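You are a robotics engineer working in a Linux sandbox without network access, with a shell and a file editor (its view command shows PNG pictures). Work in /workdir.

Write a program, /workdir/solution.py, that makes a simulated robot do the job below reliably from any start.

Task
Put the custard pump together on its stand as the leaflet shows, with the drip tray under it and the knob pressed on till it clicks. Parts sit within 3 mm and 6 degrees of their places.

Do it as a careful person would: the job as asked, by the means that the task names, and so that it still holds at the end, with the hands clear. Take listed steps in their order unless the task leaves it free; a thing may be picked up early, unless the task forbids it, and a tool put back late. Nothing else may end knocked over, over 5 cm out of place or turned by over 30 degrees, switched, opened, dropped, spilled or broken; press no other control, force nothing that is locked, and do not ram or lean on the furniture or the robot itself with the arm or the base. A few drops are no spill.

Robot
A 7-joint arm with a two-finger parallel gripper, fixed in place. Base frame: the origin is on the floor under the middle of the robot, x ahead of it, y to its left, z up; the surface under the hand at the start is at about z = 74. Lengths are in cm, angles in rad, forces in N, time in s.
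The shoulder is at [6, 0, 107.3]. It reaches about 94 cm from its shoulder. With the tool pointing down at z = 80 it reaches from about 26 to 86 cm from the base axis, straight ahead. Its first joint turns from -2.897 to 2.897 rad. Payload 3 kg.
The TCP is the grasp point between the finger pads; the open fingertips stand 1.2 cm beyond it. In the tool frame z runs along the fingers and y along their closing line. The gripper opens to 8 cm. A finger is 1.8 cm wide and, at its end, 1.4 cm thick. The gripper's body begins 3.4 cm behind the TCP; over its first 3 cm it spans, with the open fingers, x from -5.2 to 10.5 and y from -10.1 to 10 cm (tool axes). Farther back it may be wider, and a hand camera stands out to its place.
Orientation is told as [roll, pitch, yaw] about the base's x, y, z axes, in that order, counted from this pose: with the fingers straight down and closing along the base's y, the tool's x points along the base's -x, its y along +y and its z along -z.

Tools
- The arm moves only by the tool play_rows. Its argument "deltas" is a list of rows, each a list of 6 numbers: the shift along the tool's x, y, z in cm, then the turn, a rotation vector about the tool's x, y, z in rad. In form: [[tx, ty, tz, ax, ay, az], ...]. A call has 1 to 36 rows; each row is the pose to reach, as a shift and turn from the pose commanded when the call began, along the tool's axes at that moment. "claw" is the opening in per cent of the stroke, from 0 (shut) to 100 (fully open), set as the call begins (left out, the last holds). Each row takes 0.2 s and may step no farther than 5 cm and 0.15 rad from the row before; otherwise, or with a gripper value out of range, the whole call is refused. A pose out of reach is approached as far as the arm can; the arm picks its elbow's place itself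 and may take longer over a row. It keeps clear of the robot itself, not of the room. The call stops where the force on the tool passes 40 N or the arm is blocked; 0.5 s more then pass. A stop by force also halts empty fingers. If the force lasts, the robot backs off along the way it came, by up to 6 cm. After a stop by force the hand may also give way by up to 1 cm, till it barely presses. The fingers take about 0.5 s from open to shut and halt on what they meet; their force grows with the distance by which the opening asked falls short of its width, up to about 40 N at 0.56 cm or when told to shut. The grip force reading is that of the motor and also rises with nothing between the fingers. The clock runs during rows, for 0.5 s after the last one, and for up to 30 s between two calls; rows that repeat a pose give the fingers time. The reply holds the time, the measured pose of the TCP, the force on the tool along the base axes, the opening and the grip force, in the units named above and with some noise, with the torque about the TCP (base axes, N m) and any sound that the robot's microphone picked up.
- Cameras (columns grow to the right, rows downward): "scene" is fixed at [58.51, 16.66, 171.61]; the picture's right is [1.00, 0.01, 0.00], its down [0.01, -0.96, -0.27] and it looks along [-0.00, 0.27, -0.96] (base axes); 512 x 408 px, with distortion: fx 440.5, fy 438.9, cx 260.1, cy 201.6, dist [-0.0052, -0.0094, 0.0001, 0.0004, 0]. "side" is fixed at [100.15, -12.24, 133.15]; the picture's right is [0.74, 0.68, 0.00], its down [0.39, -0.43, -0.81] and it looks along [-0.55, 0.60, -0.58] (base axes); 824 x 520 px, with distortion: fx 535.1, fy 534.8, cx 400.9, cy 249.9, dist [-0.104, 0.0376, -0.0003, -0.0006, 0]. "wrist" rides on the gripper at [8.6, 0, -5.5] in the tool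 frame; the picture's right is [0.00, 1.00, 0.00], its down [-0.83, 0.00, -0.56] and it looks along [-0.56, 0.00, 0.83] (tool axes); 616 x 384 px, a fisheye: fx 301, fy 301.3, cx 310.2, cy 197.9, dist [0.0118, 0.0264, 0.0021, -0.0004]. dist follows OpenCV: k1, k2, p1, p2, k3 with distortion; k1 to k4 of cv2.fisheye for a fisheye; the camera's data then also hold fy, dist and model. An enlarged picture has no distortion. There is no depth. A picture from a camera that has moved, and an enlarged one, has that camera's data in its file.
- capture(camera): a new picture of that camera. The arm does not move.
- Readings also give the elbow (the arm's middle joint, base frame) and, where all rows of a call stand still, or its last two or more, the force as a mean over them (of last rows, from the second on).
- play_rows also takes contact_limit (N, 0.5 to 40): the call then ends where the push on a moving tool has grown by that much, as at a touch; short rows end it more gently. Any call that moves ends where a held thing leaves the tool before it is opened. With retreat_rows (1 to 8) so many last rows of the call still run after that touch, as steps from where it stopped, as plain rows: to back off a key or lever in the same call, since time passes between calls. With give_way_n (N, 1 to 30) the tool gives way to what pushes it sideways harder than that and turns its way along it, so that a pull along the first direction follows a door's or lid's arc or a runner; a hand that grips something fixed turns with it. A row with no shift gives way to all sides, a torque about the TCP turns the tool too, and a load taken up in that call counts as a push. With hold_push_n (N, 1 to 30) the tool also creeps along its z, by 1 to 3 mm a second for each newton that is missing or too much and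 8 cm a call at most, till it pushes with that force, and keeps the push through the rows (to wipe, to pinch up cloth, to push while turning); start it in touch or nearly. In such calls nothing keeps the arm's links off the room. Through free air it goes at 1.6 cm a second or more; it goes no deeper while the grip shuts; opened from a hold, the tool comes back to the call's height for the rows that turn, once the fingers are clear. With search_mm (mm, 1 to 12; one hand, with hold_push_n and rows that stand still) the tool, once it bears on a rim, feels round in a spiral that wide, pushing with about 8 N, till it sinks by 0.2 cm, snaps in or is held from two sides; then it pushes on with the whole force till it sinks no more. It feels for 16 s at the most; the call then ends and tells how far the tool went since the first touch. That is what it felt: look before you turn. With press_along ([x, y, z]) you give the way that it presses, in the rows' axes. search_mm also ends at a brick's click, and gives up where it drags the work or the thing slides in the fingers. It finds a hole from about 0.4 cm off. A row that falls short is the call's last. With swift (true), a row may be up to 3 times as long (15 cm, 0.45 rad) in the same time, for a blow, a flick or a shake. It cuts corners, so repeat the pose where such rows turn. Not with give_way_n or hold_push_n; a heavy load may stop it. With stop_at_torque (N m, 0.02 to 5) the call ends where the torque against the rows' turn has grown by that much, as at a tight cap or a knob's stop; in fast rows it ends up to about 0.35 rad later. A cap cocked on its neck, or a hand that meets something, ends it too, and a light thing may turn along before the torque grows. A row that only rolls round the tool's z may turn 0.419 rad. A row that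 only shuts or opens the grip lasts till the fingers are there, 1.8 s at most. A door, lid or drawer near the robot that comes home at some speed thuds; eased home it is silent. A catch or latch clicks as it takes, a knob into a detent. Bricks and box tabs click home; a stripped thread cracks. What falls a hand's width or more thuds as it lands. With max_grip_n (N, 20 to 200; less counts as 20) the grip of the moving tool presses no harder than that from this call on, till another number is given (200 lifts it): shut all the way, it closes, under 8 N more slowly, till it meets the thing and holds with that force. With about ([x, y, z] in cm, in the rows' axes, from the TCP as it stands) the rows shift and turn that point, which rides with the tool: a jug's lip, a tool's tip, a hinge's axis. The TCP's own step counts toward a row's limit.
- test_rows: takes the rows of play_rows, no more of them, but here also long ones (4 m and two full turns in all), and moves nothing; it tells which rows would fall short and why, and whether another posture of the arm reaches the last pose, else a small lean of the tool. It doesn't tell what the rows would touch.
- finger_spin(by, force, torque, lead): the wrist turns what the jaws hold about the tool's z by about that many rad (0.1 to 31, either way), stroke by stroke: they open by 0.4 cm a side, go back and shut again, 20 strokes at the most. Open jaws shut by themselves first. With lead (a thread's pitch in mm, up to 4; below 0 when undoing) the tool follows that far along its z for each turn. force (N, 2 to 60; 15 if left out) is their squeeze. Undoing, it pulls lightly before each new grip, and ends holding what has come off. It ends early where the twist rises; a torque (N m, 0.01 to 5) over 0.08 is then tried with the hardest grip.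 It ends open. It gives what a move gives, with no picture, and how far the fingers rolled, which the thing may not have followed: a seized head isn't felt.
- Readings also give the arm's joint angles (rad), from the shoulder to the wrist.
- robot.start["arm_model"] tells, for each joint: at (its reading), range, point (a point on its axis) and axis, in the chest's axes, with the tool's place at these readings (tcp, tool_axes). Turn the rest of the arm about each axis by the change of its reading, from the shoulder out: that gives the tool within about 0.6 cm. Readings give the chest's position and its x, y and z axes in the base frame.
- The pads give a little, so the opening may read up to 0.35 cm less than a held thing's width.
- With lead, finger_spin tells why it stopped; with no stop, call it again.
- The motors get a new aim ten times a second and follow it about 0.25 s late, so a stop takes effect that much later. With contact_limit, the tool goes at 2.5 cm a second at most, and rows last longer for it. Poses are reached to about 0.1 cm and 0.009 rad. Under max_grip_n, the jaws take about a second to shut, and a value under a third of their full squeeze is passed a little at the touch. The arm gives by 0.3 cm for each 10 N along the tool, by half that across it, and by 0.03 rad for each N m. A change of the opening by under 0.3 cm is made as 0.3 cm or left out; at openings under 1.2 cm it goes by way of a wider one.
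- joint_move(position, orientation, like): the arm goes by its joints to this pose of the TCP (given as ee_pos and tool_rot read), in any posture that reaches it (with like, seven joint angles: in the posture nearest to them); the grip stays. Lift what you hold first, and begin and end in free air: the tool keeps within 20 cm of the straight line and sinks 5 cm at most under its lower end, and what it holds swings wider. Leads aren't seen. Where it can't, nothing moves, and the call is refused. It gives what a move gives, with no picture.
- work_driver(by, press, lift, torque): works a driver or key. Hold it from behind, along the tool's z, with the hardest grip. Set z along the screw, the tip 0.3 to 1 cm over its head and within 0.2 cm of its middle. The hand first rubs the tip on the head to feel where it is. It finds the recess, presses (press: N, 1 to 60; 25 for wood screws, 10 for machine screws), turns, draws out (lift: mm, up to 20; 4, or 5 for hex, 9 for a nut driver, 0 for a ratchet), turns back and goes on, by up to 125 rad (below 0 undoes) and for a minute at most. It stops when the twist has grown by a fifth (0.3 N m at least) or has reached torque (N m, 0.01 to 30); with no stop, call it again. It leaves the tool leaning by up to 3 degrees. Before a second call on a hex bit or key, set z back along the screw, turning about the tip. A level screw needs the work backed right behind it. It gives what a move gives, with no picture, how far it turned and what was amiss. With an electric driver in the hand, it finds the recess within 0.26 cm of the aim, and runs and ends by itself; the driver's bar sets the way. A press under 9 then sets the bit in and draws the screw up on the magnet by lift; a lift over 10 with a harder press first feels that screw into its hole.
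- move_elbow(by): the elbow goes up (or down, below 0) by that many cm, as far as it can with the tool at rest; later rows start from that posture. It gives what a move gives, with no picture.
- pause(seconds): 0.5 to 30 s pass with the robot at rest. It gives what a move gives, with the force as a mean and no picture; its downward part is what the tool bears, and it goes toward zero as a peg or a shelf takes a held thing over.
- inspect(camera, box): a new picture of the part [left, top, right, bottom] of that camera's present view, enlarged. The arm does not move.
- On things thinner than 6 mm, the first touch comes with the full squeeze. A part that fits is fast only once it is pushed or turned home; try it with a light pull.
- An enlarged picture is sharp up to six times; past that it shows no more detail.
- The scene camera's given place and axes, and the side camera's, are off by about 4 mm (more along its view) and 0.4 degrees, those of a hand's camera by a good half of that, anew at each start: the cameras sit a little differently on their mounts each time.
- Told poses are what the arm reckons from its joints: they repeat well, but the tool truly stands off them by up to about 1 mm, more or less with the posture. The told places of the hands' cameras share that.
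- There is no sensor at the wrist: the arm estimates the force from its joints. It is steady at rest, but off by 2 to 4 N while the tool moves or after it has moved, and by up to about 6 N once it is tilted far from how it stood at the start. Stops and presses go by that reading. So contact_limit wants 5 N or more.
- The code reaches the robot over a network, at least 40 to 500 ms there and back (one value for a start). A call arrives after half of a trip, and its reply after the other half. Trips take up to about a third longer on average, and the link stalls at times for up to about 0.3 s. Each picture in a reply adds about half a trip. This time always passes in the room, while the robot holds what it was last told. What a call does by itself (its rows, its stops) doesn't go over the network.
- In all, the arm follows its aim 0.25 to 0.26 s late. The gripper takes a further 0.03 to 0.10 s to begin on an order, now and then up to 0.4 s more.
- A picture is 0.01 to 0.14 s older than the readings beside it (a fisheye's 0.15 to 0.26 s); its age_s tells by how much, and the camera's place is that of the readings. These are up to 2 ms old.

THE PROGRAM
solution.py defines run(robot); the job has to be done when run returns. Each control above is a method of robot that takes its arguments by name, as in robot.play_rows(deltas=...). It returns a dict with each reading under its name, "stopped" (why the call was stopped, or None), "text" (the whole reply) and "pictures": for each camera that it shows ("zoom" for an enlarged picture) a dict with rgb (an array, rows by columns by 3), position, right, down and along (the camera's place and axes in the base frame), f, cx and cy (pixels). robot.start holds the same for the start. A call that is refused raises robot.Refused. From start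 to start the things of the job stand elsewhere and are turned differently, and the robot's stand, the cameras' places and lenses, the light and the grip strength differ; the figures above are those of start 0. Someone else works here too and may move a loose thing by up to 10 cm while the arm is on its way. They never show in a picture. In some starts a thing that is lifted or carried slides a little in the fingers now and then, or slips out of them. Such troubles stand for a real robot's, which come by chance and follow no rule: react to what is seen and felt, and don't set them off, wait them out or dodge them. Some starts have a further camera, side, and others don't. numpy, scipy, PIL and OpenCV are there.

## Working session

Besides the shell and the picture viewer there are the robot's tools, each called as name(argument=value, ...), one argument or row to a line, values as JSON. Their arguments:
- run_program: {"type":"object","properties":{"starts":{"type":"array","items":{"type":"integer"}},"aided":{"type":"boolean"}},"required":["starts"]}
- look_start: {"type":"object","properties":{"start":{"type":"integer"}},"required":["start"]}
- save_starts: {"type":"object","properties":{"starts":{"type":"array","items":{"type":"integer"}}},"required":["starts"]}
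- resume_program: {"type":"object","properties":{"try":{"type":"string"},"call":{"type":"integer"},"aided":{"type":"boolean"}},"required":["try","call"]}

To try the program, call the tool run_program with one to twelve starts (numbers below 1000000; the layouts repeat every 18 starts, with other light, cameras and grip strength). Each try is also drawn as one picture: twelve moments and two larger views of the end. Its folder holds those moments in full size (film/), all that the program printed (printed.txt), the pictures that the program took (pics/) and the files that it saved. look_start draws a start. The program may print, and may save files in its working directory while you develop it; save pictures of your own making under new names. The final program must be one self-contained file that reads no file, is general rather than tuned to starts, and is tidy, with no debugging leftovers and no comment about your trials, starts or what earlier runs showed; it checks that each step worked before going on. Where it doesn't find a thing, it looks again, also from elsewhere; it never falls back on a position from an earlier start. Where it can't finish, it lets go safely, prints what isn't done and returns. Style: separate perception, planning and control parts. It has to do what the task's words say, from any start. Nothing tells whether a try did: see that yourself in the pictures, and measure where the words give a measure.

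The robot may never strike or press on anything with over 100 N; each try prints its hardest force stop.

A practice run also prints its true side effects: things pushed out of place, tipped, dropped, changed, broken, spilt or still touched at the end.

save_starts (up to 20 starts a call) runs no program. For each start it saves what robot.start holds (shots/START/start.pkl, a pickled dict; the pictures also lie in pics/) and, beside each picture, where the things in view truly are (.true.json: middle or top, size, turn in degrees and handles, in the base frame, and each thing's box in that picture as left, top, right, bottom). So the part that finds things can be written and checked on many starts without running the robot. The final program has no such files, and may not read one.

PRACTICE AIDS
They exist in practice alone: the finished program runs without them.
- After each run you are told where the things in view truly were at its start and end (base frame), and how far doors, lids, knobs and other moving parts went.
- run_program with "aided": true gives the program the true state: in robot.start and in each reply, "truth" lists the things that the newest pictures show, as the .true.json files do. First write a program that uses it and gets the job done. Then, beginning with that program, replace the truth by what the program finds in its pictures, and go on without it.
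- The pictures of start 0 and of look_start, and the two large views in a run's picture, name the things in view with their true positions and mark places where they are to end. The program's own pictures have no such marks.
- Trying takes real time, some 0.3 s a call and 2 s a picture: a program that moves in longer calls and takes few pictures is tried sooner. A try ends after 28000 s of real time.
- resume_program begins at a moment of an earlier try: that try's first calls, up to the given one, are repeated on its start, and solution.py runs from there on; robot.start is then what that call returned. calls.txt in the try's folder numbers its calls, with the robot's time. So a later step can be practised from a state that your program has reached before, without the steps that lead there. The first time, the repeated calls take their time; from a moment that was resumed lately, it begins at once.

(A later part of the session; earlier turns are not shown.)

```bash
cd /workdir && cat src/g_table.py src/h_eyes.py
```

```text
# ======================================================================================
# What is known of the table
# ======================================================================================

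@dataclass
class Load:
    """A part in the hand, with its pose in the tool's axes and how the hand camera last saw it there."""

    kind: Kind
    hold: Hold
    place: np.ndarray
    seen: Match = None

    def shape(self):
        """The part's shape; a soft one is squashed between the pads."""
        if not self.hold.squeeze_to:
            return self.kind.shape
        squash = np.diag([1, self.hold.squeeze_to / 2 / self.kind.shape.radius, 1, 1])
        spin = pose(rotation=self.place[:3, :3])
        return Built((self.kind.shape, spin.T @ squash @ spin))

    def balls(self):
        points = carry(self.place, skeleton(self.kind.shape))
        return np.c_[points, np.full(len(points), 0.05)]


@dataclass
class Table:
    """The table's height, each thing's place, the parts fitted so far and what else stands there.

    `ground` is the outline round all that has stood there, and so lies within the table's top.
    """

    level: float
    places: dict
    fitted: list
    others: list
    ground: np.ndarray = None

    def solids(self, without=()):
        return [(kind.shape, place) for kind, place in self.places.items() if kind not in without] + self.others

    def centre(self):
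        return self.places[STAND][:3, 3]

    def loose(self):
        return [kind for kind in STEPS if kind in self.places and kind not in self.fitted]

    def next_part(self):
        return STEPS[len(self.fitted)]

    def on_pump(self, kind):
        offset = (self.places[kind] - self.seat(kind))[:3, 3]
        return np.hypot(*offset[:2]) < (8 if kind is TRAY else 3) and offset[2] > -1

    def underneath(self, kind):
        """The point that a part rests on, below its anchor."""
        place = self.places[kind]
        height = place[2, 3] if is_upright(place) else lowest(kind.shape, place)
        return np.r_[carry(place, kind.rest.anchor * UP)[:2], max(height, self.level)]

    def base_of(self, kind):
        """The kind that a part is put on or in."""
        return next(other for other in (STAND, *STEPS) if other.name == kind.seat.onto)

    def seat(self, kind):
        """The part's place in the finished pump."""
        stand, base = self.places[STAND], self.base_of(kind)
        if kind is TRAY:
            return stand @ pose((HOLE[0], HOLE[1], kind.seat.height))
        x, y = self.places[base][:2, 3] if base in self.fitted else carry(stand, HOLE)[:2]
        return upright(x, y, stand[2, 3] + kind.seat.height)

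    def mouth(self, kind):
        """The point at which a part meets the one that it goes on."""
        base = self.base_of(kind)
        place = self.places[base] @ pose(HOLE * [1, 1, 0] * (base is STAND))
        height = self.seat(kind)[2, 3] + kind.seat.travel
        return carry(place, UP * (height - place[2, 3]) / place[2, 2])

    def hints(self, kind):
        """Leads to a missing part, as (likeness, point): where it last was, and the pump if that was near."""
        if kind not in self.places:
            return []
        point, seat = self.underneath(kind), self.seat(kind)[:3, 3]
        near = np.hypot(*(point - seat)[:2]) < 7
        return [(0.3 + self.on_pump(kind), point)] + [(0.5, seat + rise * UP) for rise in (0, kind.seat.travel) if near]

    def at_step(self, kind):
        """The table as it will be when this part's turn has come."""
        earlier = list(STEPS[:STEPS.index(kind)])
        seats = {part: self.seat(part) for part in earlier if part not in self.fitted}
        return replace(self, places=self.places | seats, fitted=earlier)

    def with_place(self, kind, place):
        return replace(self, places=self.places | {kind: place})

    def without(self, kind):
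        return replace(self, places={other: place for other, place in self.places.items() if other is not kind})

    def note_ground(self):
        corners = np.vstack([carry(place, skeleton(shape)) for shape, place in self.solids()])
        feet = np.float32(corners[corners[:, 2] < self.level + 2.6, :2])
        self.ground = cv2.convexHull(feet if self.ground is None else np.vstack([feet, self.ground]))[:, 0]

    def may_hold(self, point):
        """Whether a part could have rolled to a point: near the other things, and not behind the leaflet."""
        across, behind, _ = carry(inverse(self.others[0][1]), point)
        near = self.ground is None or cv2.pointPolygonTest(self.ground, point[:2].tolist(), True) > -22
        return near and (behind < 2 or abs(across) > LEAFLET_SIZE[0] / 2)

    def shift(self, shift):
        self.level += shift[2]
        self.places = {kind: shifted(place, shift) for kind, place in self.places.items()}
        self.others = [(shape, shifted(place, shift)) for shape, place in self.others]

    def move_stand(self, place):
        """The fitted parts go along with the stand."""
        motion = place @ inverse(self.places[STAND])
        for kind in (STAND, *self.fitted):
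            self.places[kind] = motion @ self.places[kind]


# ======================================================================================
# Perception: taking pictures and measuring single things
# ======================================================================================

class Eyes:
    """The cameras, with the corrections found for their mounts."""

    def __init__(self, robot, arm):
        self.robot, self.arm = robot, arm
        self.lenses = robot.start["pictures"]
        self.mounts = {camera: np.eye(4) for camera in self.lenses}
        self.fixed = [camera for camera in ("scene", "side") if camera in self.lenses]
        self.on_tool = inverse(arm.tool) @ View(self.lenses["wrist"]).told

    def lens(self, camera, tool=None):
        """A view without a fresh picture, for working out what a camera would show."""
        view = View(self.lenses[camera], self.mounts[camera])
        if camera == "wrist":
            view.camera = (self.arm.tool if tool is None else tool) @ self.on_tool @ self.mounts[camera]
        return view

    def hand_lens(self, tool):
        return self.lens("wrist", tool)

    def zoom(self, camera, points, margin, solids=()):
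        """An enlarged view of points, with a margin in cm round them; solids and fingers may hide some of it."""
        lens, centre = self.lens(camera), np.mean(points, axis=0)
        pixels = np.clip(lens.project(points), 0, lens.size)
        low, high = pixels.min(axis=0), pixels.max(axis=0)
        half = np.clip((high - low).max() / 2 + margin * lens.scale(centre), 24, lens.size.min() / 2)
        middle = np.clip((low + high) / 2, half, lens.size - half)
        box = np.int32(np.r_[middle - half, middle + half]).tolist()
        view = View(self.robot.inspect(camera=camera, box=box)["pictures"]["zoom"], self.mounts[camera])
        ray = centre + np.outer(np.arange(0, 25, 1.5), unit(view.eye - centre))
        near = [(shape, place) for shape, place in [*solids, *finger_screens(self.arm.width, self.arm.tool)]
                if shape.distance(carry(inverse(place), ray)).min() < 7.5]
        view.screens = Built(*near) if near else None
        return view

    def close(self, camera, shape, place, margin, solids=()):
        return self.zoom(camera, carry(place, skeleton(shape)), margin, solids)

    def realign(self, camera, shift):
        """Corrects a fixed camera whose findings were off by a shift."""
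        view = self.lens(camera)
        self.mounts[camera] = inverse(view.told) @ shifted(view.camera, shift)

    def overview(self, camera, centre, radius, solids):
        """A fresh map of the table without what the robot and the known solids hide."""
        view = View(self.robot.capture(camera=camera)["pictures"][camera], self.mounts[camera])
        overview, tool = Overview(view, centre, radius), self.arm.tool
        if camera != "wrist":
            overview.cover_balls(np.vstack([Posture(tool[None]).balls()[0], placed(hand_balls(STROKE), tool[None])[0]]))
        for shape, place in solids + finger_screens(self.arm.width, tool):
            overview.cover(shape, place)
        return overview

    def find(self, camera, overview, kind, before=None):
        """Where the kind stands, or None. A new place has to hold up in an enlarged picture."""
        matches = [match for match in overview.find(kind) if match.score > 0.7 * kind.look.least]
        if matches and before is not None and same_place(kind, matches[0].place, before):
            return before
        confirmed = []
        for match in matches:
            if match.score > matches[0].score - 0.2 or not confirmed:
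                view = self.close(camera, kind.shape, match.place, 2.5)
                near = Overview(view, match.place[:3, 3], 4 + 2 * kind.look.outer, overview.grey)
                least = max([kind.look.least] + [found.score for rival in rivals_of(kind) for found in near.find(rival, 1)
                                                 if gap(found.place, match.place)[0] < 2.5])
                confirmed += [found for found in near.find(kind, 1) if found.score > least]
        return best_of(confirmed).place if confirmed else None

    def find_in_holder(self, camera, holder):
        """The plunger's place in either of the holder's pockets, or None."""
        places = [place @ pose(POCKET) for place in spun(holder, 2)]
        view = self.zoom(camera, np.vstack([carry(place, skeleton(PLUNGER.shape)) for place in places]), 1.5)
        matches = []
        for place in places:
            view.screens = Built((HOLDER.shape, place @ pose(-POCKET)))
            matches.append(measure_resting(view, PLUNGER, place, 0.3))
        best = best_of(matches)
        return upright(*best.place[:3, 3], heading(best.place[:3, 3] - holder[:3, 3])) if best.score > 0.15 else None


def rivals_of(kind):
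    """The other kinds that it could be taken for."""
    return [other for other in (*STEPS, TARTLET) if other is not kind and other.look.colour == kind.look.colour
            and abs(other.look.outer - kind.look.outer) < 1.5]


def same_place(kind, first, second):
    distance, angle = gap(first, second)
    return distance < 0.9 and lean(second) < 0.2 and (kind is not TRAY or angle < 0.1)


def clear_score(kind):
    """The score of a fit that leaves no doubt; the spring's thin turns never score as well as solid edges."""
    return 0.19 if kind is SPRING else 0.3


def measure_resting(view, kind, place, span):
    """Fits a thing that rests as it did at a place, but may have been shifted along the table."""
    spinning = kind is SPRING and is_upright(place)
    turning = 0.4 if spinning else 0.1 * (kind.look.turns > 1 or not is_upright(place))
    return locate(view, kind.shape, spun(place, 8 if spinning else 1), span, np.array([1, 1, 0.03, 0, 0, turning]))


def attitudes(kind, point, step):
    """Places of a part at a point, with its axis pointing every way; more finely for the ways it rests by itself."""
    leans = [(angle, step) for angle in np.arange(step, (0.53 if kind.rest.reversible else 0.97) * np.pi, step)]
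    places = [resting(kind, point, angle, yaw) for angle, apart in leans + [(np.radians(own), step / 2) for own in kind.rest.leans]
              for yaw in np.linspace(0, 2 * np.pi, int(2 * np.pi * np.sin(angle) / apart) + 1, endpoint=False)]
    return [spot for place in places if lean(place) < 0.6 for spot in spun(place, 36)] if kind is TRAY else places


def plausible(views, kind, shape, place, level):
    """A fit scored by the edges that show; less where it is hidden, lies within other things or is not held up."""
    tracings = [Tracing(view, shape, place) for view in views]
    shares = np.array([tracing.share for tracing in tracings])
    scores = np.array([tracing.agreement(place, place[None], 1.5)[0] for tracing in tracings])
    points = carry(place, skeleton(shape))
    room = np.min([points[:, 2] - level] + [view.screens.distance(points) for view in views if view.screens], axis=0)
    feet = np.float32(points[room < 0.45, :2])
    weight = carry(place, kind.rest.anchor * UP)[:2].tolist()
    overhang = -cv2.pointPolygonTest(cv2.convexHull(feet), weight, True) if len(feet) else np.inf
    return Match(place, scores @ shares / np.maximum(shares, 0.6).sum() - 0.2 * max(-room.min() - 0.35, 0)
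                 - 0.08 * ramp(overhang, 0.5, 1.5))


def measure_fallen(views, kind, point, level):
    """Fits a part that may stand, lie or lean in any way near a point."""
    rough = kind.shape.sleeve() if kind is SPRING else kind.shape
    reach = np.linalg.norm(skeleton(rough) - kind.rest.anchor * UP, axis=1).max()
    pitch = 0.3 if reach < 4 else 0.5
    for view in views:
        view.heed = Overview(view, point, reach + 4).colours[kind.rest.colour.replace("white", "steel")]
    guesses = attitudes(kind, point, np.clip(2.2 * pitch / reach, 0.15, 0.3))
    found, step = scan(views, rough, guesses, np.eye(3)[:2], 3.0, keep=24, lifts=(0, 0.7, 1.4, 2.1), pitch=pitch)
    slack = np.array([0.5, 0.5, 0.4, 0.2, 0.2, 0.2])
    for keep in (5, 1):
        places = [polish(views, rough, match.place, slack, pose(middle_of(rough, match.place)), 2 + 1.5 * step).place
                  for match in found]
        found = sorted((plausible(views, kind, rough, place, level) for place in places), key=lambda match: -match.score)[:keep]
    place = min(ends(kind, found[0].place), key=lean)
    if lean(place) < 0.07 and place[2, 3] < level + 0.25:
        place = upright(*middle_of(rough, place)[:2], level, heading(place[:, 0])) @ pose(-bounds(rough)[0] * [1, 1, 0])
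    if kind is SPRING:
        return best_of(polish(views, kind.shape, start, np.array([0.1, 0.1, 0.15, 0.02, 0.02, 0.4]), start)
                       for start in spun(place, 8))
    return Match(place, found[0].score)


def measure_held(view, load, tool):
    """Fits a part in the hand, which may have slid along the pads or swung between them."""
    shape = load.shape()
    if load.seen is None:
        return polish([view], shape, tool @ load.place, np.array([0.1, 0.1, 0.1, 0.01, 0.012, 0.004]), tool, 12.0)
    start, sagging = tool @ load.seen.place, load.kind is HOPPER
    near = polish([view], shape, start, np.array([0.1, 0.01, 0.1, 0.01 * sagging, 0.012, 0]), tool, 12.0)
    if near.score > 0.85 * load.seen.score:
        return near
    guesses = [nudged(shifted(start, -0.6 * UP), tool, np.array([0, 0, 0, sag, swing, 0]))
               for sag in ((0, -0.06, 0.06) if sagging else (0,)) for swing in (0, -0.12, 0.12, -0.3, 0.3, -0.5, 0.5)]
    found, step = scan([view], shape, guesses, tool[:3, [0, 2]].T, 1.4, keep=4)
    slack = np.array([0.4, 0.02 + 0.1 * sagging, 0.4, 0.05 * sagging, 0.1, 0.03 * sagging])
    far = best_of(polish([view], shape, match.place, slack, tool, 2 + 1.5 * step) for match in found)
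    return far if far.score > near.score + 0.03 else near


def measure_seated(view, kind, seat):
    """Fits a part that is at its seat or has stuck on the way there."""
    if kind is TRAY:
        on_rails = [nudged(seat, seat, np.array([0, 0, 0.3, 0, roll, 0])) for roll in (-0.075, 0.075)]
        found, step = scan([view], kind.shape, [seat, *on_rails], seat[:3, :2].T, 0.8, keep=6)
        slack = np.array([0.2, 0.2, 0.05, 0.02, 0.01, 0.03])
    else:
        leaning = 0.1 if kind is PLUNGER else 0.0
        places = np.array([nudged(seat, seat, np.array([0, 0, rise, x, y, 0]))
                           for x, y in itertools.product(np.arange(-leaning, leaning + 0.01, 0.02), repeat=2)
                           for rise in np.arange(-0.2, kind.seat.travel + 0.5, 0.08)])
        scores = Tracing(view, kind.shape, seat).agreement(seat, places, 3.0)
        found, step = [Match(places[scores.argmax()], 0.0), Match(seat, 0.0)], 4.0
        slack = np.array([0.08, 0.08, 0.3, 0.04, 0.04, 0])
    return best_of(polish([view], kind.shape, match.place, slack, pose(match.place[:3, 3]), 2 + 1.5 * step)
                   for match in found)


def measure_rod(view, place):
    """Fits the plunger, which may lean about its foot."""
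    foot = pose(place[:3, 3])
    guesses = np.array([foot @ pose(rotation=turn([x, y, 0]))
                        for x, y in itertools.product(np.arange(-0.12, 0.13, 0.01), repeat=2)])
    start = guesses[Tracing(view, PLUNGER.shape, foot).agreement(foot, guesses, 4.0).argmax()]
    return polish([view], PLUNGER.shape, start, np.array([0.1, 0.1, 0.03, 0.05, 0.05, 0]), foot, 10.0)


def colour_shares(view, colour, place, radii):
    """For circles round a pose's z axis, how much of each shows a colour."""
    rays = np.array([spot[:3, 0] for spot in spun(place, 36)])
    pixels = view.project(place[:3, 3] + np.array(radii)[:, None, None] * rays)
    return sample(colour_maps(view.rgb, np.full(3, 100))[colour], pixels).mean(axis=1)


def ring_is_at(view, place):
    return colour_shares(view, "red", place @ pose(0.5 * UP), [1.55])[0] > 0.3


def spring_is_in(view, barrel):
    """Whether the barrel's mouth shows green, with none of it standing over the rim."""
    *mouth, rim = colour_shares(view, "green", barrel @ pose(BARREL.shape.height * UP), [0.4, 0.7, 1.0, 1.55])
    return np.mean(mouth) > 0.3 and rim < 0.1
```

```bash
cd /workdir && cat src/i_scout.py src/m_arm.py
```

```text
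# ======================================================================================
# Perception: keeping the record of the table true
# ======================================================================================

@dataclass
class Search:
    """Leads to a missing part as (likeness, point), the points looked at so far and the best fit there."""

    leads: list
    tried: list
    best: Match

    def next_point(self):
        fresh = [lead for lead in self.leads if all(np.linalg.norm(lead[1] - point) > 2.0 for point in self.tried)]
        if not fresh:
            return None
        self.tried.append(max(fresh, key=lambda lead: lead[0])[1])
        return self.tried[-1]


class Scout:
    """Takes the arm where the cameras can see, and writes what they show into the table's record."""

    def __init__(self, robot, arm):
        self.arm, self.eyes = arm, Eyes(robot, arm)
        self.table = Table(TABLE_LEVEL, {}, [], [])
        self.first_views = {}
        self.examined = set()
        self.calibrated = False

    def solids(self, without):
        """What may hide a thing from the hand camera."""
        load = self.arm.load
        held = [] if load is None or load.kind is without else [(load.kind.shape, self.arm.tool @ load.place)]
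        return self.table.solids([without]) + held

    def find_stand(self):
        """Finds the stand and the leaflet behind it, if need be after turning the arm aside."""
        azimuth, radius, height, *rest = to_polar(self.arm.aim)
        for aside in (0, -0.5, 0.5):
            if aside:
                self.arm.swing([from_polar([azimuth + aside, min(radius, 38), max(height, TABLE_LEVEL + 32), *rest])])
            for camera in self.eyes.fixed:
                lens = self.eyes.lens(camera)
                middle = lens.eye + lens.camera[:3, 2] * (TABLE_LEVEL - lens.eye[2]) / lens.camera[2, 2]
                place = self.eyes.find(camera, self.eyes.overview(camera, middle, 55, []), STAND)
                if place is not None:
                    leaflet = self.eyes.overview(camera, place[:3, 3], 48, []).find_leaflet(place[:3, 3])
                    self.table.places[STAND] = place
                    self.table.others.append((LEAFLET, leaflet.place))
                    return
        raise Impasse("the stand is not to be seen")

    def viewpoints(self):
        """Brings the arm to one place after another, and names the cameras to look with from each."""
        for tool in parking_poses(self.table, self.eyes.lens("scene").eye):
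            self.arm.travel(self.table, tool)
            yield self.eyes.fixed
        for tool in lookouts(self.table):
            self.arm.travel(self.table, tool)
            yield ["wrist"]

    def survey(self, doubtful=None):
        """Finds the loose parts. A doubtful one, or one that stands nowhere, is looked at closely."""
        table = self.table
        self.examined.discard(doubtful)
        found = {kind: place for kind, place in table.places.items() if kind is STAND or kind in table.fitted
                 or kind in self.examined or kind in STEPS and kind is not doubtful and table.on_pump(kind)}
        searches = {kind: Search(table.hints(kind), [], Match(None, 0.0)) for kind in STEPS if kind not in found}
        for count, cameras in enumerate(self.viewpoints()):
            if self.arm.opening < STROKE:
                self.arm.set_opening(STROKE)
            for camera in cameras:
                if any(kind not in found for kind in STEPS):
                    self.look_over(camera, found, searches, doubtful)
            for kind, search in searches.items():
                if kind not in found and (count or kind is doubtful) and self.follow_leads(kind, search):
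                    found[kind] = table.places[kind] = search.best.place
                    self.examined.add(kind)
            if all(kind in found for kind in STEPS):
                break
        for kind, search in searches.items():
            if kind not in found and search.best.score > 0.6 * clear_score(kind):
                found[kind] = search.best.place
                self.examined.add(kind)
        table.places = found
        table.note_ground()

    def look_over(self, camera, found, searches, doubtful):
        """Adds what stands in one camera's picture to the things found, and leads to the searches."""
        table = self.table
        solids = [(kind.shape, place) for kind, place in found.items() if kind is not RING]
        overview = self.eyes.overview(camera, table.centre(), 46, solids + table.others)
        for kind in FINDING_ORDER:
            if kind is HOLDER and len(table.others) == 1:
                self.note_tartlets(overview)
            if kind in found:
                continue
            place = self.eyes.find_in_holder(camera, found[HOLDER]) if kind is PLUNGER and HOLDER in found else None
            if place is not None:
                found[HOLDER] = place @ pose(-POCKET)
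            else:
                place = self.eyes.find(camera, overview, kind, table.places.get(kind))
            if place is not None and kind is doubtful:
                searches[kind].leads.append((1.0, place[:3, 3]))
            elif place is not None:
                found[kind] = table.places[kind] = place
                if kind is not RING:
                    overview.cover(kind.shape, place)
        for kind, search in searches.items():
            if kind not in found:
                strays = overview.strays(kind, self.first_views.get(camera))
                search.leads += [lead for lead in strays if table.may_hold(lead[1])][:3]
        if camera != "wrist" and not self.calibrated:
            self.first_views[camera] = overview.view

    def note_tartlets(self, overview):
        for match in overview.find(TARTLET, 6):
            if match.score > TARTLET.look.least:
                self.table.others += [(TARTLET.shape, match.place), (UNDER_TARTLET, match.place)]
                overview.cover(TARTLET.shape, match.place)

    def follow_leads(self, kind, search):
        """Examines the two best leads; True once a fit leaves no doubt."""
        for _ in range(2):
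            if (point := search.next_point()) is not None:
                search.best = best_of([search.best, self.examine(kind, point)])
            if search.best.score > clear_score(kind):
                return True
        return False

    def examine(self, kind, point):
        """Looks from two sides for a part that may rest in any way near a point."""
        table, views = self.table.without(kind), []
        reach = np.linalg.norm(skeleton(kind.shape) - kind.rest.anchor * UP, axis=1).max() + 3
        for tool in viewing_poses(table, kind, point, self.arm.opening, self.eyes.hand_lens):
            self.arm.travel(table, tool)
            views.append(self.eyes.zoom("wrist", [point + UP], reach, table.solids()))
        return measure_fallen(views, kind, point, table.level) if views else Match(None, 0.0)

    def calibrate(self):
        """Finds the hand camera's mount from views of a big round part from several sides."""
        table = self.table
        plans = {kind: calibration_poses(table, kind) for kind in (LID, SIEVE) if kind in table.places}
        if not plans:
            raise Trouble("neither the lid nor the sieve is to be seen")
        kind = min(plans, key=lambda kind: sum(min(choice.cost, 20) for choice in plans[kind]))
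        views, places = [], [table.places[kind]]
        for choice in plans[kind]:
            if choice.tools is not None:
                self.arm.travel(table, choice.tools[0])
                views.append(self.eyes.close("wrist", kind.shape, places[-1], 1.8, self.solids(kind)))
                match = locate(views[-1], kind.shape, places[-1:], 1.8, np.array([1, 1, 0.3, 0, 0, 0]))
                if match.score < 0.2:
                    raise Trouble(f"the {kind.name} is not where it was")
                places.append(match.place)
        self.eyes.mounts["wrist"], place, disagreement = calibrate(views, kind.shape, places[1:], table.level)
        if disagreement > 0.25:
            self.eyes.mounts["wrist"] = np.eye(4)
            raise Trouble(f"the views of the {kind.name} do not agree")
        shift = (place - table.places[kind])[:3, 3]
        self.eyes.realign("scene", shift)
        table.shift(shift)
        self.calibrated = True

    def fit_resting(self, kind, span):
        place = self.table.places[kind]
        return measure_resting(self.eyes.close("wrist", kind.shape, place, span + 0.4, self.solids(kind)), kind, place, span)

    def look_at(self, kind):
        """Measures a loose part from where the hand is."""
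        match = self.fit_resting(kind, 1.2)
        if match.score < clear_score(kind) * (0.5 if kind in self.examined else 1):
            raise Trouble(f"the {kind.name} is not as it was")
        self.table.places[kind] = match.place

    def measure_base(self, kind):
        """Measures what a part goes on. If that is not in its place, it no longer counts as fitted."""
        table, base = self.table, self.table.base_of(kind)
        if base is PLUNGER:
            view = self.eyes.zoom("wrist", [table.mouth(kind), table.mouth(kind) - 4 * UP], 2.0, self.solids(base))
            match = measure_rod(view, table.places[base])
        else:
            match = self.fit_resting(base, 1.2 if base is STAND else 0.6)
        if match.score < 0.15:
            if base in table.fitted:
                del table.fitted[table.fitted.index(base):]
            raise Trouble(f"the {base.name} is not where it was")
        if base is STAND:
            table.move_stand(match.place)
        else:
            table.places[base] = match.place

    def check_load(self):
        """Makes sure that the part is in the hand, and notes where if it has slid."""
        load, tool = self.arm.load, self.arm.tool
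        if not self.arm.holding():
            raise Trouble(f"the {load.kind.name} has slipped out of the fingers")
        view = self.eyes.close("wrist", load.kind.shape, tool @ load.place, 1.5)
        match = measure_held(view, load, tool)
        seen = Match(inverse(tool) @ match.place, match.score)
        if seen.score < (0.12 if load.seen is None else 0.45 * load.seen.score) or (
                load.kind is RING and not ring_is_at(view, match.place)):
            raise Trouble(f"the {load.kind.name} is not in the fingers as it should be")
        if load.seen is None:
            load.seen = seen
        elif np.any(np.greater(gap(load.seen.place, seen.place), (0.15, 0.025))):
            load.place, load.seen = seen.place @ inverse(load.seen.place) @ load.place, seen

    def seated(self, kind):
        """Looks whether a part is home, and if so notes it there."""
        table, seat = self.table, self.table.seat(kind)
        if kind is SPRING:
            barrel = table.places[BARREL]
            home = spring_is_in(self.eyes.close("wrist", BARREL.shape, barrel, 1.0), barrel)
        else:
            match = measure_seated(self.eyes.close("wrist", kind.shape, seat, 1.5, self.solids(kind)), kind, seat)
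            home = (match.score > 0.15 and np.linalg.norm((match.place - seat)[:3, 3]) < 0.3
                    and lean(match.place) < (0.16 if kind is PLUNGER else 0.06))
            seat = match.place if kind is PLUNGER else seat
        if home:
            table.places[kind] = seat
        return home


# ======================================================================================
# Control: the arm and its gripper
# ======================================================================================

class Arm:
    """Moves the tool through poses given in the base frame."""

    ROW_TURN = 0.1
    ROWS = 28

    def __init__(self, robot):
        self.robot, self.opening, self.load, self.clicked = robot, STROKE, None, False
        self._note(robot.start)
        self.aim = self.tool

    def _note(self, reply):
        self.reply, self.width = reply, reply["gripper_width"]
        self.tool = pose(reply["ee_pos"], Rotation.from_euler("xyz", reply["tool_rot"]).as_matrix() @ DOWNWARD)
        self.clicked |= any(line.startswith("heard") and ("snap" in line or "click" in line)
                            for line in reply["text"].splitlines())

    def holding(self):
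        return self.load is not None and self.width > max(0.5 * self.load.hold.width, 0.12) - 0.05

    def play(self, tools, **options):
        """Plays one row for each pose; tells whether the last was reached without a stop."""
        rows = [np.r_[step[:3, 3], turn_vector(step)].tolist() for step in inverse(self.aim) @ np.array(tools)]
        self._note(self.robot.play_rows(deltas=rows, **options))
        distance, angle = gap(tools[-1], self.tool)
        ended = self.reply["stopped"] or "out of reach" in self.reply["text"]
        self.aim = self.tool if ended else tools[-1]
        if "left the tool" in (self.reply["stopped"] or ""):
            raise Trouble("the part has slipped out of the fingers")
        return not ended and distance < 1.0 and angle < 0.06

    def follow(self, tools, stride=3.5, **options):
        """Goes through the poses at `stride` a row, easing in and out; False if something stopped it."""
        tools = [self.aim, *tools]
        sizes = [max(distance / stride, angle / self.ROW_TURN, 1e-6) for distance, angle in map(gap, tools, tools[1:])]
        marks = np.r_[0, np.cumsum(sizes)]
        ends = np.linspace(0, marks[-1], int(marks[-1] / self.ROWS) + 2)
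        for begin, end in zip(ends, ends[1:]):
            count = int(end - begin) + (3 if stride > 1 else 1)
            speeds = np.minimum(np.minimum(np.arange(1, count + 1), np.arange(count, 0, -1)), 3 if stride > 1 else 1)
            spots = np.interp(begin + (end - begin) * np.cumsum(speeds) / speeds.sum(), marks, np.arange(len(marks)))
            indices = np.minimum(np.int32(spots), len(tools) - 2)
            rows = [blend(tools[index], tools[index + 1], spot - index) for index, spot in zip(indices, spots)]
            if not self.play(rows + rows[-1:], **options):
                return False
        return True

    def move(self, tools, stride=3.5):
        if not self.follow(tools, stride):
            raise Trouble(f"the arm stopped on its way ({self.reply['stopped'] or 'out of reach'})")

    def feel(self, goal, stride=0.45, limit=7):
        """Moves slowly toward a pose until it is there or held up; tells by how much it fell short."""
        way, short = unit((goal - self.aim)[:3, 3]), np.inf
        while True:
            unstopped = self.follow([goal], stride, contact_limit=limit)
            before, short = short, (goal - self.tool)[:3, 3] @ way
            if unstopped or short < 0.12 or before - short < 0.12:
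                return short

    def press_until_click(self):
        """Presses down, harder each time, until a click has been heard."""
        for force in (20, 30, 36):
            if not self.clicked:
                self.follow([shifted(self.aim, -2.4 * UP)], 0.15, contact_limit=force)

    def rise(self, height, stride=1.5):
        self.move(within_reach([shifted(self.aim, height * UP)], min(0.8, Posture(self.aim[None]).spare[0])), stride)

    def set_opening(self, opening):
        self.opening = min(opening, STROKE)
        self.play([self.aim], claw=100 * self.opening / STROKE)

    def grip(self, opening):
        """Shuts the fingers; a soft part, which is not squeezed fully, gets time to spring back."""
        self.play([self.aim] * (6 if opening else 1), claw=100 * opening / STROKE)
        self.opening = self.width

    def swing(self, tools):
        """Goes along the poses by the joints, in short moves that each end with the elbow on top."""
        joints = Posture(np.array([self.aim, *tools])).joints
        bent = np.r_[0, np.cumsum(np.abs(np.diff(joints[:, 1:6], axis=0)).max(axis=1))]
        stops = np.searchsorted(bent, np.linspace(0, bent[-1], int(bent[-1] / 0.45) + 2)[1:-1])
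        drifted = [0] if abs(self.reply["joint angles"][2]) > 0.45 else []
        done = 0
        for index in [*drifted, *stops, len(tools)]:
            goal = tools[index - 1] if index else self.aim
            try:
                self._note(self.robot.joint_move(
                    position=goal[:3, 3].tolist(), like=joints[index].tolist(),
                    orientation=Rotation.from_matrix(goal[:3, :3] @ DOWNWARD).as_euler("xyz").tolist()))
                self.aim = self.tool
            except self.robot.Refused:
                self.move([*tools[done:index], goal])
            if self.reply["stopped"]:
                raise Trouble(f"the arm stopped on its way ({self.reply['stopped']})")
            done = index

    def travel(self, table, goal):
        """Goes to a pose by a clear route; with a load, smoothly all the way."""
        up, across, down = route(table, self.aim, goal, self.opening, self.load)
        if self.load is not None or len(across) < 5:
            self.move([*up, *across, *down])
            return
        if len(up) > 1:
            self.move(up)
        self.swing(across)
        if len(down) > 1:
            self.move(down)
```

```bash
cd /workdir && cat src/p_job.py exp_drop.py
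```

```text
# ======================================================================================
# Control: the job, step by step
# ======================================================================================

class Job:
    """Fits one part after another; after any trouble it frees the hand and looks again."""

    PATIENCE = 12
    TAMPING = {RING: 2.7, KNOB: 0.0}

    def __init__(self, robot):
        self.troubles = (Trouble, robot.Refused)
        self.arm = Arm(robot)
        self.scout = Scout(robot, self.arm)
        self.table = self.scout.table
        self.handled = None

    def pick(self, kind, onward):
        """Takes a part in the way that suits what follows."""
        arm, table, self.handled = self.arm, self.table, kind
        choice = grasp(table, kind, onward)
        tools = planned(choice, f"the {kind.name} cannot be reached")
        hold, before = choice.load.hold, table.places[kind]
        arm.set_opening(hold.opening)
        arm.travel(table, tools[0])
        self.scout.look_at(kind)
        place, on_pump = table.places[kind], table.on_pump(kind)
        turning = kind is TRAY or not is_upright(place)
        above, grip = (place @ inverse(before) if turning else pose((place - before)[:3, 3])) @ tools[[0, -1]]
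        arm.move([blend(above, grip, 0.36)], 1.5)
        reached = arm.feel(grip) < 0.25
        if reached:
            arm.grip(hold.squeeze_to)
        if not reached or abs(arm.width - hold.width) > 0.3:
            arm.set_opening(max(hold.opening, arm.width + 0.4))
            arm.move([above], 1.5)
            raise Trouble(f"the fingers did not {'close on' if reached else 'get down to'} the {kind.name}")
        missed = inverse(arm.tool) @ grip
        missed = pose(missed[:3, 3] * [1, 0, 1], turn(turn_vector(missed) * [0, 1, 0]))
        end = max(ends(kind, table.places.pop(kind)), key=lambda end: end[:, 2] @ (grip @ choice.load.place)[:, 2])
        arm.load = Load(kind, hold, missed @ inverse(grip) @ end)
        self.scout.examined.discard(kind)
        self.scout.check_load()
        arm.move(way_out(table, arm.load, arm.aim, on_pump), 0.8)

    def let_go(self, place, height):
        """Opens the fingers and rises from a part that should now be at a place."""
        load, self.arm.load = self.arm.load, None
        self.table.places[load.kind] = place
        self.arm.set_opening(max(load.hold.opening, self.arm.width + 0.4))
        self.arm.rise(height)

    def put_down(self, spot, checking):
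        arm = self.arm
        message = f"the {arm.load.kind.name} cannot be put down as it is held"
        arm.travel(self.table, planned(way_down(self.table, arm.load, spot), message)[0])
        if checking:
            self.scout.check_load()
        tools = planned(way_down(self.table, arm.load, spot), message)
        arm.travel(self.table, tools[0])
        arm.feel(shifted(tools[-1], 0.03 * UP), 0.3)
        self.let_go(spot, LOOK_HEIGHT)

    def put_aside(self, kind, spot):
        self.pick(kind, lambda rest, load: way_down(rest, load, spot))
        self.put_down(spot, checking=True)
        if is_upright(spot):
            self.scout.look_at(kind)
        else:
            self.scout.survey(kind)

    def sight(self, kind):
        """Brings the held part near its seat, measures both and gives the way in."""
        arm, table = self.arm, self.table
        message = f"the {kind.name} cannot be put in as it is held"
        hover = planned(way_in(table, arm.load), message)[0]
        if kind is TRAY:
            points = carry(table.places[STAND], skeleton(STAND.shape)[::8])
        else:
            points = np.array([carry(place, [2.0, 0, 0]) for place in spun(pose(table.mouth(kind)), 12)])
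        arm.travel(table, sighting_pose(table, arm.load, arm.opening, hover, self.scout.eyes.hand_lens, points))
        self.scout.check_load()
        self.scout.measure_base(kind)
        return planned(way_in(table, arm.load), message)

    def slide_in(self, way):
        """Slides the tray between the rails; False if it had to be taken back."""
        arm = self.arm
        arm.travel(self.table, way[0])
        arm.move([shifted(way[1], 0.5 * UP)], 1.0)
        trim = (arm.aim - arm.tool)[:3, 3] * [1, 1, 0]
        across = self.table.places[STAND][:3, 0]
        for count, (before, tool) in enumerate(zip(way, way[1:]), 1):
            lowering = before[2, 3] > tool[2, 3] + 0.5
            for aside in (0, 0.25, -0.25, 0.5, -0.5) if lowering else (0,):
                if aside:
                    arm.move([shifted(tool, trim + aside * across + UP)], 0.8)
                if arm.feel(shifted(tool, trim + aside * across), 0.35) < (0.2 if lowering else 0.35):
                    trim = trim + aside * across
                    break
            else:
                arm.move(way[:count][::-1], 1.0)
                return False
        return True

    def lower_in(self, kind, way):
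        """Lowers a round part over or into its base; False if it had to be taken back."""
        arm, seat = self.arm, kind.seat
        aside = (self.table.mouth(kind) - self.table.seat(kind)[:3, 3]) * [1, 1, 0]
        over = shifted(way[-1], aside + (seat.travel - seat.drop) * UP)
        arm.travel(self.table, shifted(over, HOVER * UP))
        arm.move([shifted(over, 0.6 * UP)], 1.0)
        trim = (arm.aim - arm.tool)[:3, 3] * [1, 1, 0]
        if arm.feel(shifted(over, trim - 0.7 * UP), 0.2) < 0.3:
            if kind is KNOB:
                arm.press_until_click()
                return True
            if arm.feel(shifted(way[-1], trim), 0.3) < 0.3:
                return True
        arm.rise(over[2, 3] + HOVER - arm.aim[2, 3], 0.8)
        return False

    def tamp(self, kind):
        """Pushes a part the rest of its way with the fingertips."""
        arm, opening = self.arm, self.TAMPING[kind]
        tools = planned(way_onto(self.table, kind, opening), f"the {kind.name} cannot be pushed home")
        arm.set_opening(opening)
        arm.travel(self.table, tools[0])
        arm.feel(tools[-1], 0.3)
        if kind is KNOB:
            arm.press_until_click()
        arm.move(tools[:1], 1.5)
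        arm.set_opening(kind.hold.opening)

    def settle(self, kind):
        """Counts a part as fitted if it is seen to be home, or can be pushed there."""
        home = self.scout.seated(kind)
        if (kind is RING and not home and kind in self.table.places) or (kind is KNOB and home and not self.arm.clicked):
            self.tamp(kind)
            home = self.scout.seated(kind)
        if home and (kind is not KNOB or self.arm.clicked):
            self.table.fitted.append(kind)
            self.arm.clicked = False
        return kind in self.table.fitted

    def fit(self, kind):
        self.pick(kind, way_in)
        for _ in range(3):
            way = self.sight(kind)
            if self.slide_in(way) if kind is TRAY else self.lower_in(kind, way):
                self.let_go(self.table.seat(kind), LOOK_HEIGHT + kind.seat.travel * (kind.seat.onto == "plunger") / 2)
                if not self.settle(kind):
                    raise Trouble(f"the {kind.name} is not home")
                return
        raise Trouble(f"the {kind.name} met something on its way in")

    def already_home(self, kind):
        """Looks whether a part that is on the pump, or nowhere to be seen, sits in its seat."""
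        if kind in self.table.places and not self.table.on_pump(kind):
            return False
        seat = self.table.seat(kind)[:3, 3]
        for tool in viewing_poses(self.table.without(kind), kind, seat, self.arm.opening, self.scout.eyes.hand_lens):
            self.arm.travel(self.table, tool)
            if self.settle(kind):
                return True
        return False

    def advance(self):
        """Takes the next step."""
        kind = self.table.next_part()
        if not self.scout.calibrated:
            self.scout.calibrate()
            return
        self.handled = kind
        if self.already_home(kind):
            return
        if kind not in self.table.places:
            self.scout.survey(kind)
            if kind not in self.table.places:
                raise Impasse(f"the {kind.name} is nowhere to be seen")
        elif (move := preparation(self.table, kind)) is not None:
            self.put_aside(*move)
        else:
            self.fit(kind)

    def free_hand(self):
        """Puts down what the hand still holds, or notes where it was lost, and rises."""
        arm, table = self.arm, self.table
        if arm.holding():
            spot = resting_spot(table, arm.load, arm.tool)
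            if spot is None:
                raise Trouble(f"there is no room to put the {arm.load.kind.name} down")
            self.put_down(spot, checking=False)
        elif arm.load is not None:
            self.let_go(upright(*(arm.tool @ arm.load.place)[:2, 3], table.level), 5)

    def assemble(self):
        self.scout.find_stand()
        setbacks, unsure = np.zeros(len(STEPS)), True
        while len(self.table.fitted) < len(STEPS):
            try:
                if unsure:
                    self.free_hand()
                    self.scout.survey(self.handled)
                    unsure = False
                self.advance()
            except self.troubles as trouble:
                setbacks[len(self.table.fitted)] += 1
                if setbacks.max() > self.PATIENCE:
                    raise Impasse(trouble) from trouble
                print(f"Looking again: {trouble}.")
                unsure = True

    def withdraw(self):
        """Leaves the hand empty and clear of everything."""
        for _ in range(3):
            try:
                self.free_hand()
                self.arm.rise(6)
                return
            except self.troubles as trouble:
                print(f"While withdrawing: {trouble}.")


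def run(robot):
    job = Job(robot)
    try:
        job.assemble()
    except (Impasse, *job.troubles) as reason:
        print(f"Stopping: {reason}.")
    job.withdraw()
    left = [kind.name for kind in STEPS if kind not in job.table.fitted]
    print(f"Not done: fitting the {', '.join(left)}." if left else "The pump is assembled and the knob has clicked.")
def drop(job, kind, rng):
    arm, table = job.arm, job.table
    job.pick(kind, lambda rest, load: way_in(table.at_step(kind).without(kind), load))
    goal = way_in(table.at_step(kind), arm.load).tools[0]
    path = np.vstack(route(table, arm.aim, goal, arm.opening, arm.load))
    cut = max(2, int(len(path) * rng.uniform(0.15, 0.75)))
    speed = int(rng.integers(1, 3))
    rows = list(path[speed - 1::speed]); first = max(1, cut // speed)
    print('DROPPING', kind.name, 'at', rows[first - 1][:3, 3].round(1), 'speed', speed)
    try:
        arm.move(rows[:first])
        tail = [blend(arm.aim, path[min(cut + 2, len(path) - 1)], s) for s in (0.2, 0.45, 0.7, 1, 1)]
        arm.opening = min(arm.width + 1.2, 8)
        arm.play(tail, claw=100 * arm.opening / 8)
    except Trouble as e: print('   real slip', e)
    job.let_go(upright(*(arm.tool @ arm.load.place)[:2, 3], table.level), 3)
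def _run(robot):
    job = Job(robot); table = job.table
    rng = np.random.default_rng(int(abs(robot.start['ee_pos'][0] * 1000 + robot.start['pictures']['scene']['f'] * 10)) + SEED)
    job.scout.find_stand(); job.scout.survey(); job.scout.calibrate()
    for kind in rng.permutation(np.array(DROP, object)):
        if kind not in table.places: continue
        try:
            if not np.isfinite(fitting_cost(table, kind)) or not graspable(table, kind): print('RESULT', kind.name, 'skipped'); continue
            drop(job, kind, rng)
        except Trouble as e: print('Looking again (before drop):', e)
        unsure, story, n0 = True, [], SPY.n
        for attempt in range(6):
            try:
                if unsure:
                    job.free_hand(); job.scout.survey(job.handled); unsure = False
                t = TRUTH[NAME[kind.name]]; story.append('%s/%s' % (t['tilt'], round(t['foot_top_z'][0] - 74, 1)))
                if kind not in table.places: story.append('MISSING %s' % t['centre']); break
                if is_upright(table.places[kind]) and graspable(table, kind): story.append('OK'); break
                t0 = time.process_time()
                pickle.dump(({k.name: p for k, p in table.places.items()}, [p for _, p in table.others], table.ground, table.level), open('table_%03d_%s.pkl' % (SPY.n, kind.name.split()[-1]), 'wb'))
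                move = next(((m, s) for m in sorted(table.loose(), key=lambda o: gap(table.places[o], table.places[kind])[0]) if (m is kind or hinders(table, m, kind)) and (s := set_aside(table, m, kind)) is not None), None)
                print('   planned', move and (move[0].name, move[1][:3, 3].round(1), round(np.degrees(lean(move[1])))), 'cpu %.0f' % (time.process_time() - t0))
                if move is None: story.append('NO PLAN graspable=%s' % graspable(table, kind)); break
                if move[0] is not kind: story.append('move ' + move[0].name)
                job.put_aside(*move)
            except Trouble as e:
                print('Looking again:', e); story.append('[%s]' % e); unsure = True
        print('RESULT', kind.name, '#%d-%d' % (n0, SPY.n), ' > '.join(story))
        if unsure:
            job.free_hand(); job.scout.survey(job.handled)
        if kind not in table.places: globals()['STEPS'] = tuple(k for k in STEPS)
SEED = 0
DROP = [NOZZLE, RING, BARREL, SPRING, HOPPER, PLUNGER, SIEVE, LID, KNOB, TRAY]
```

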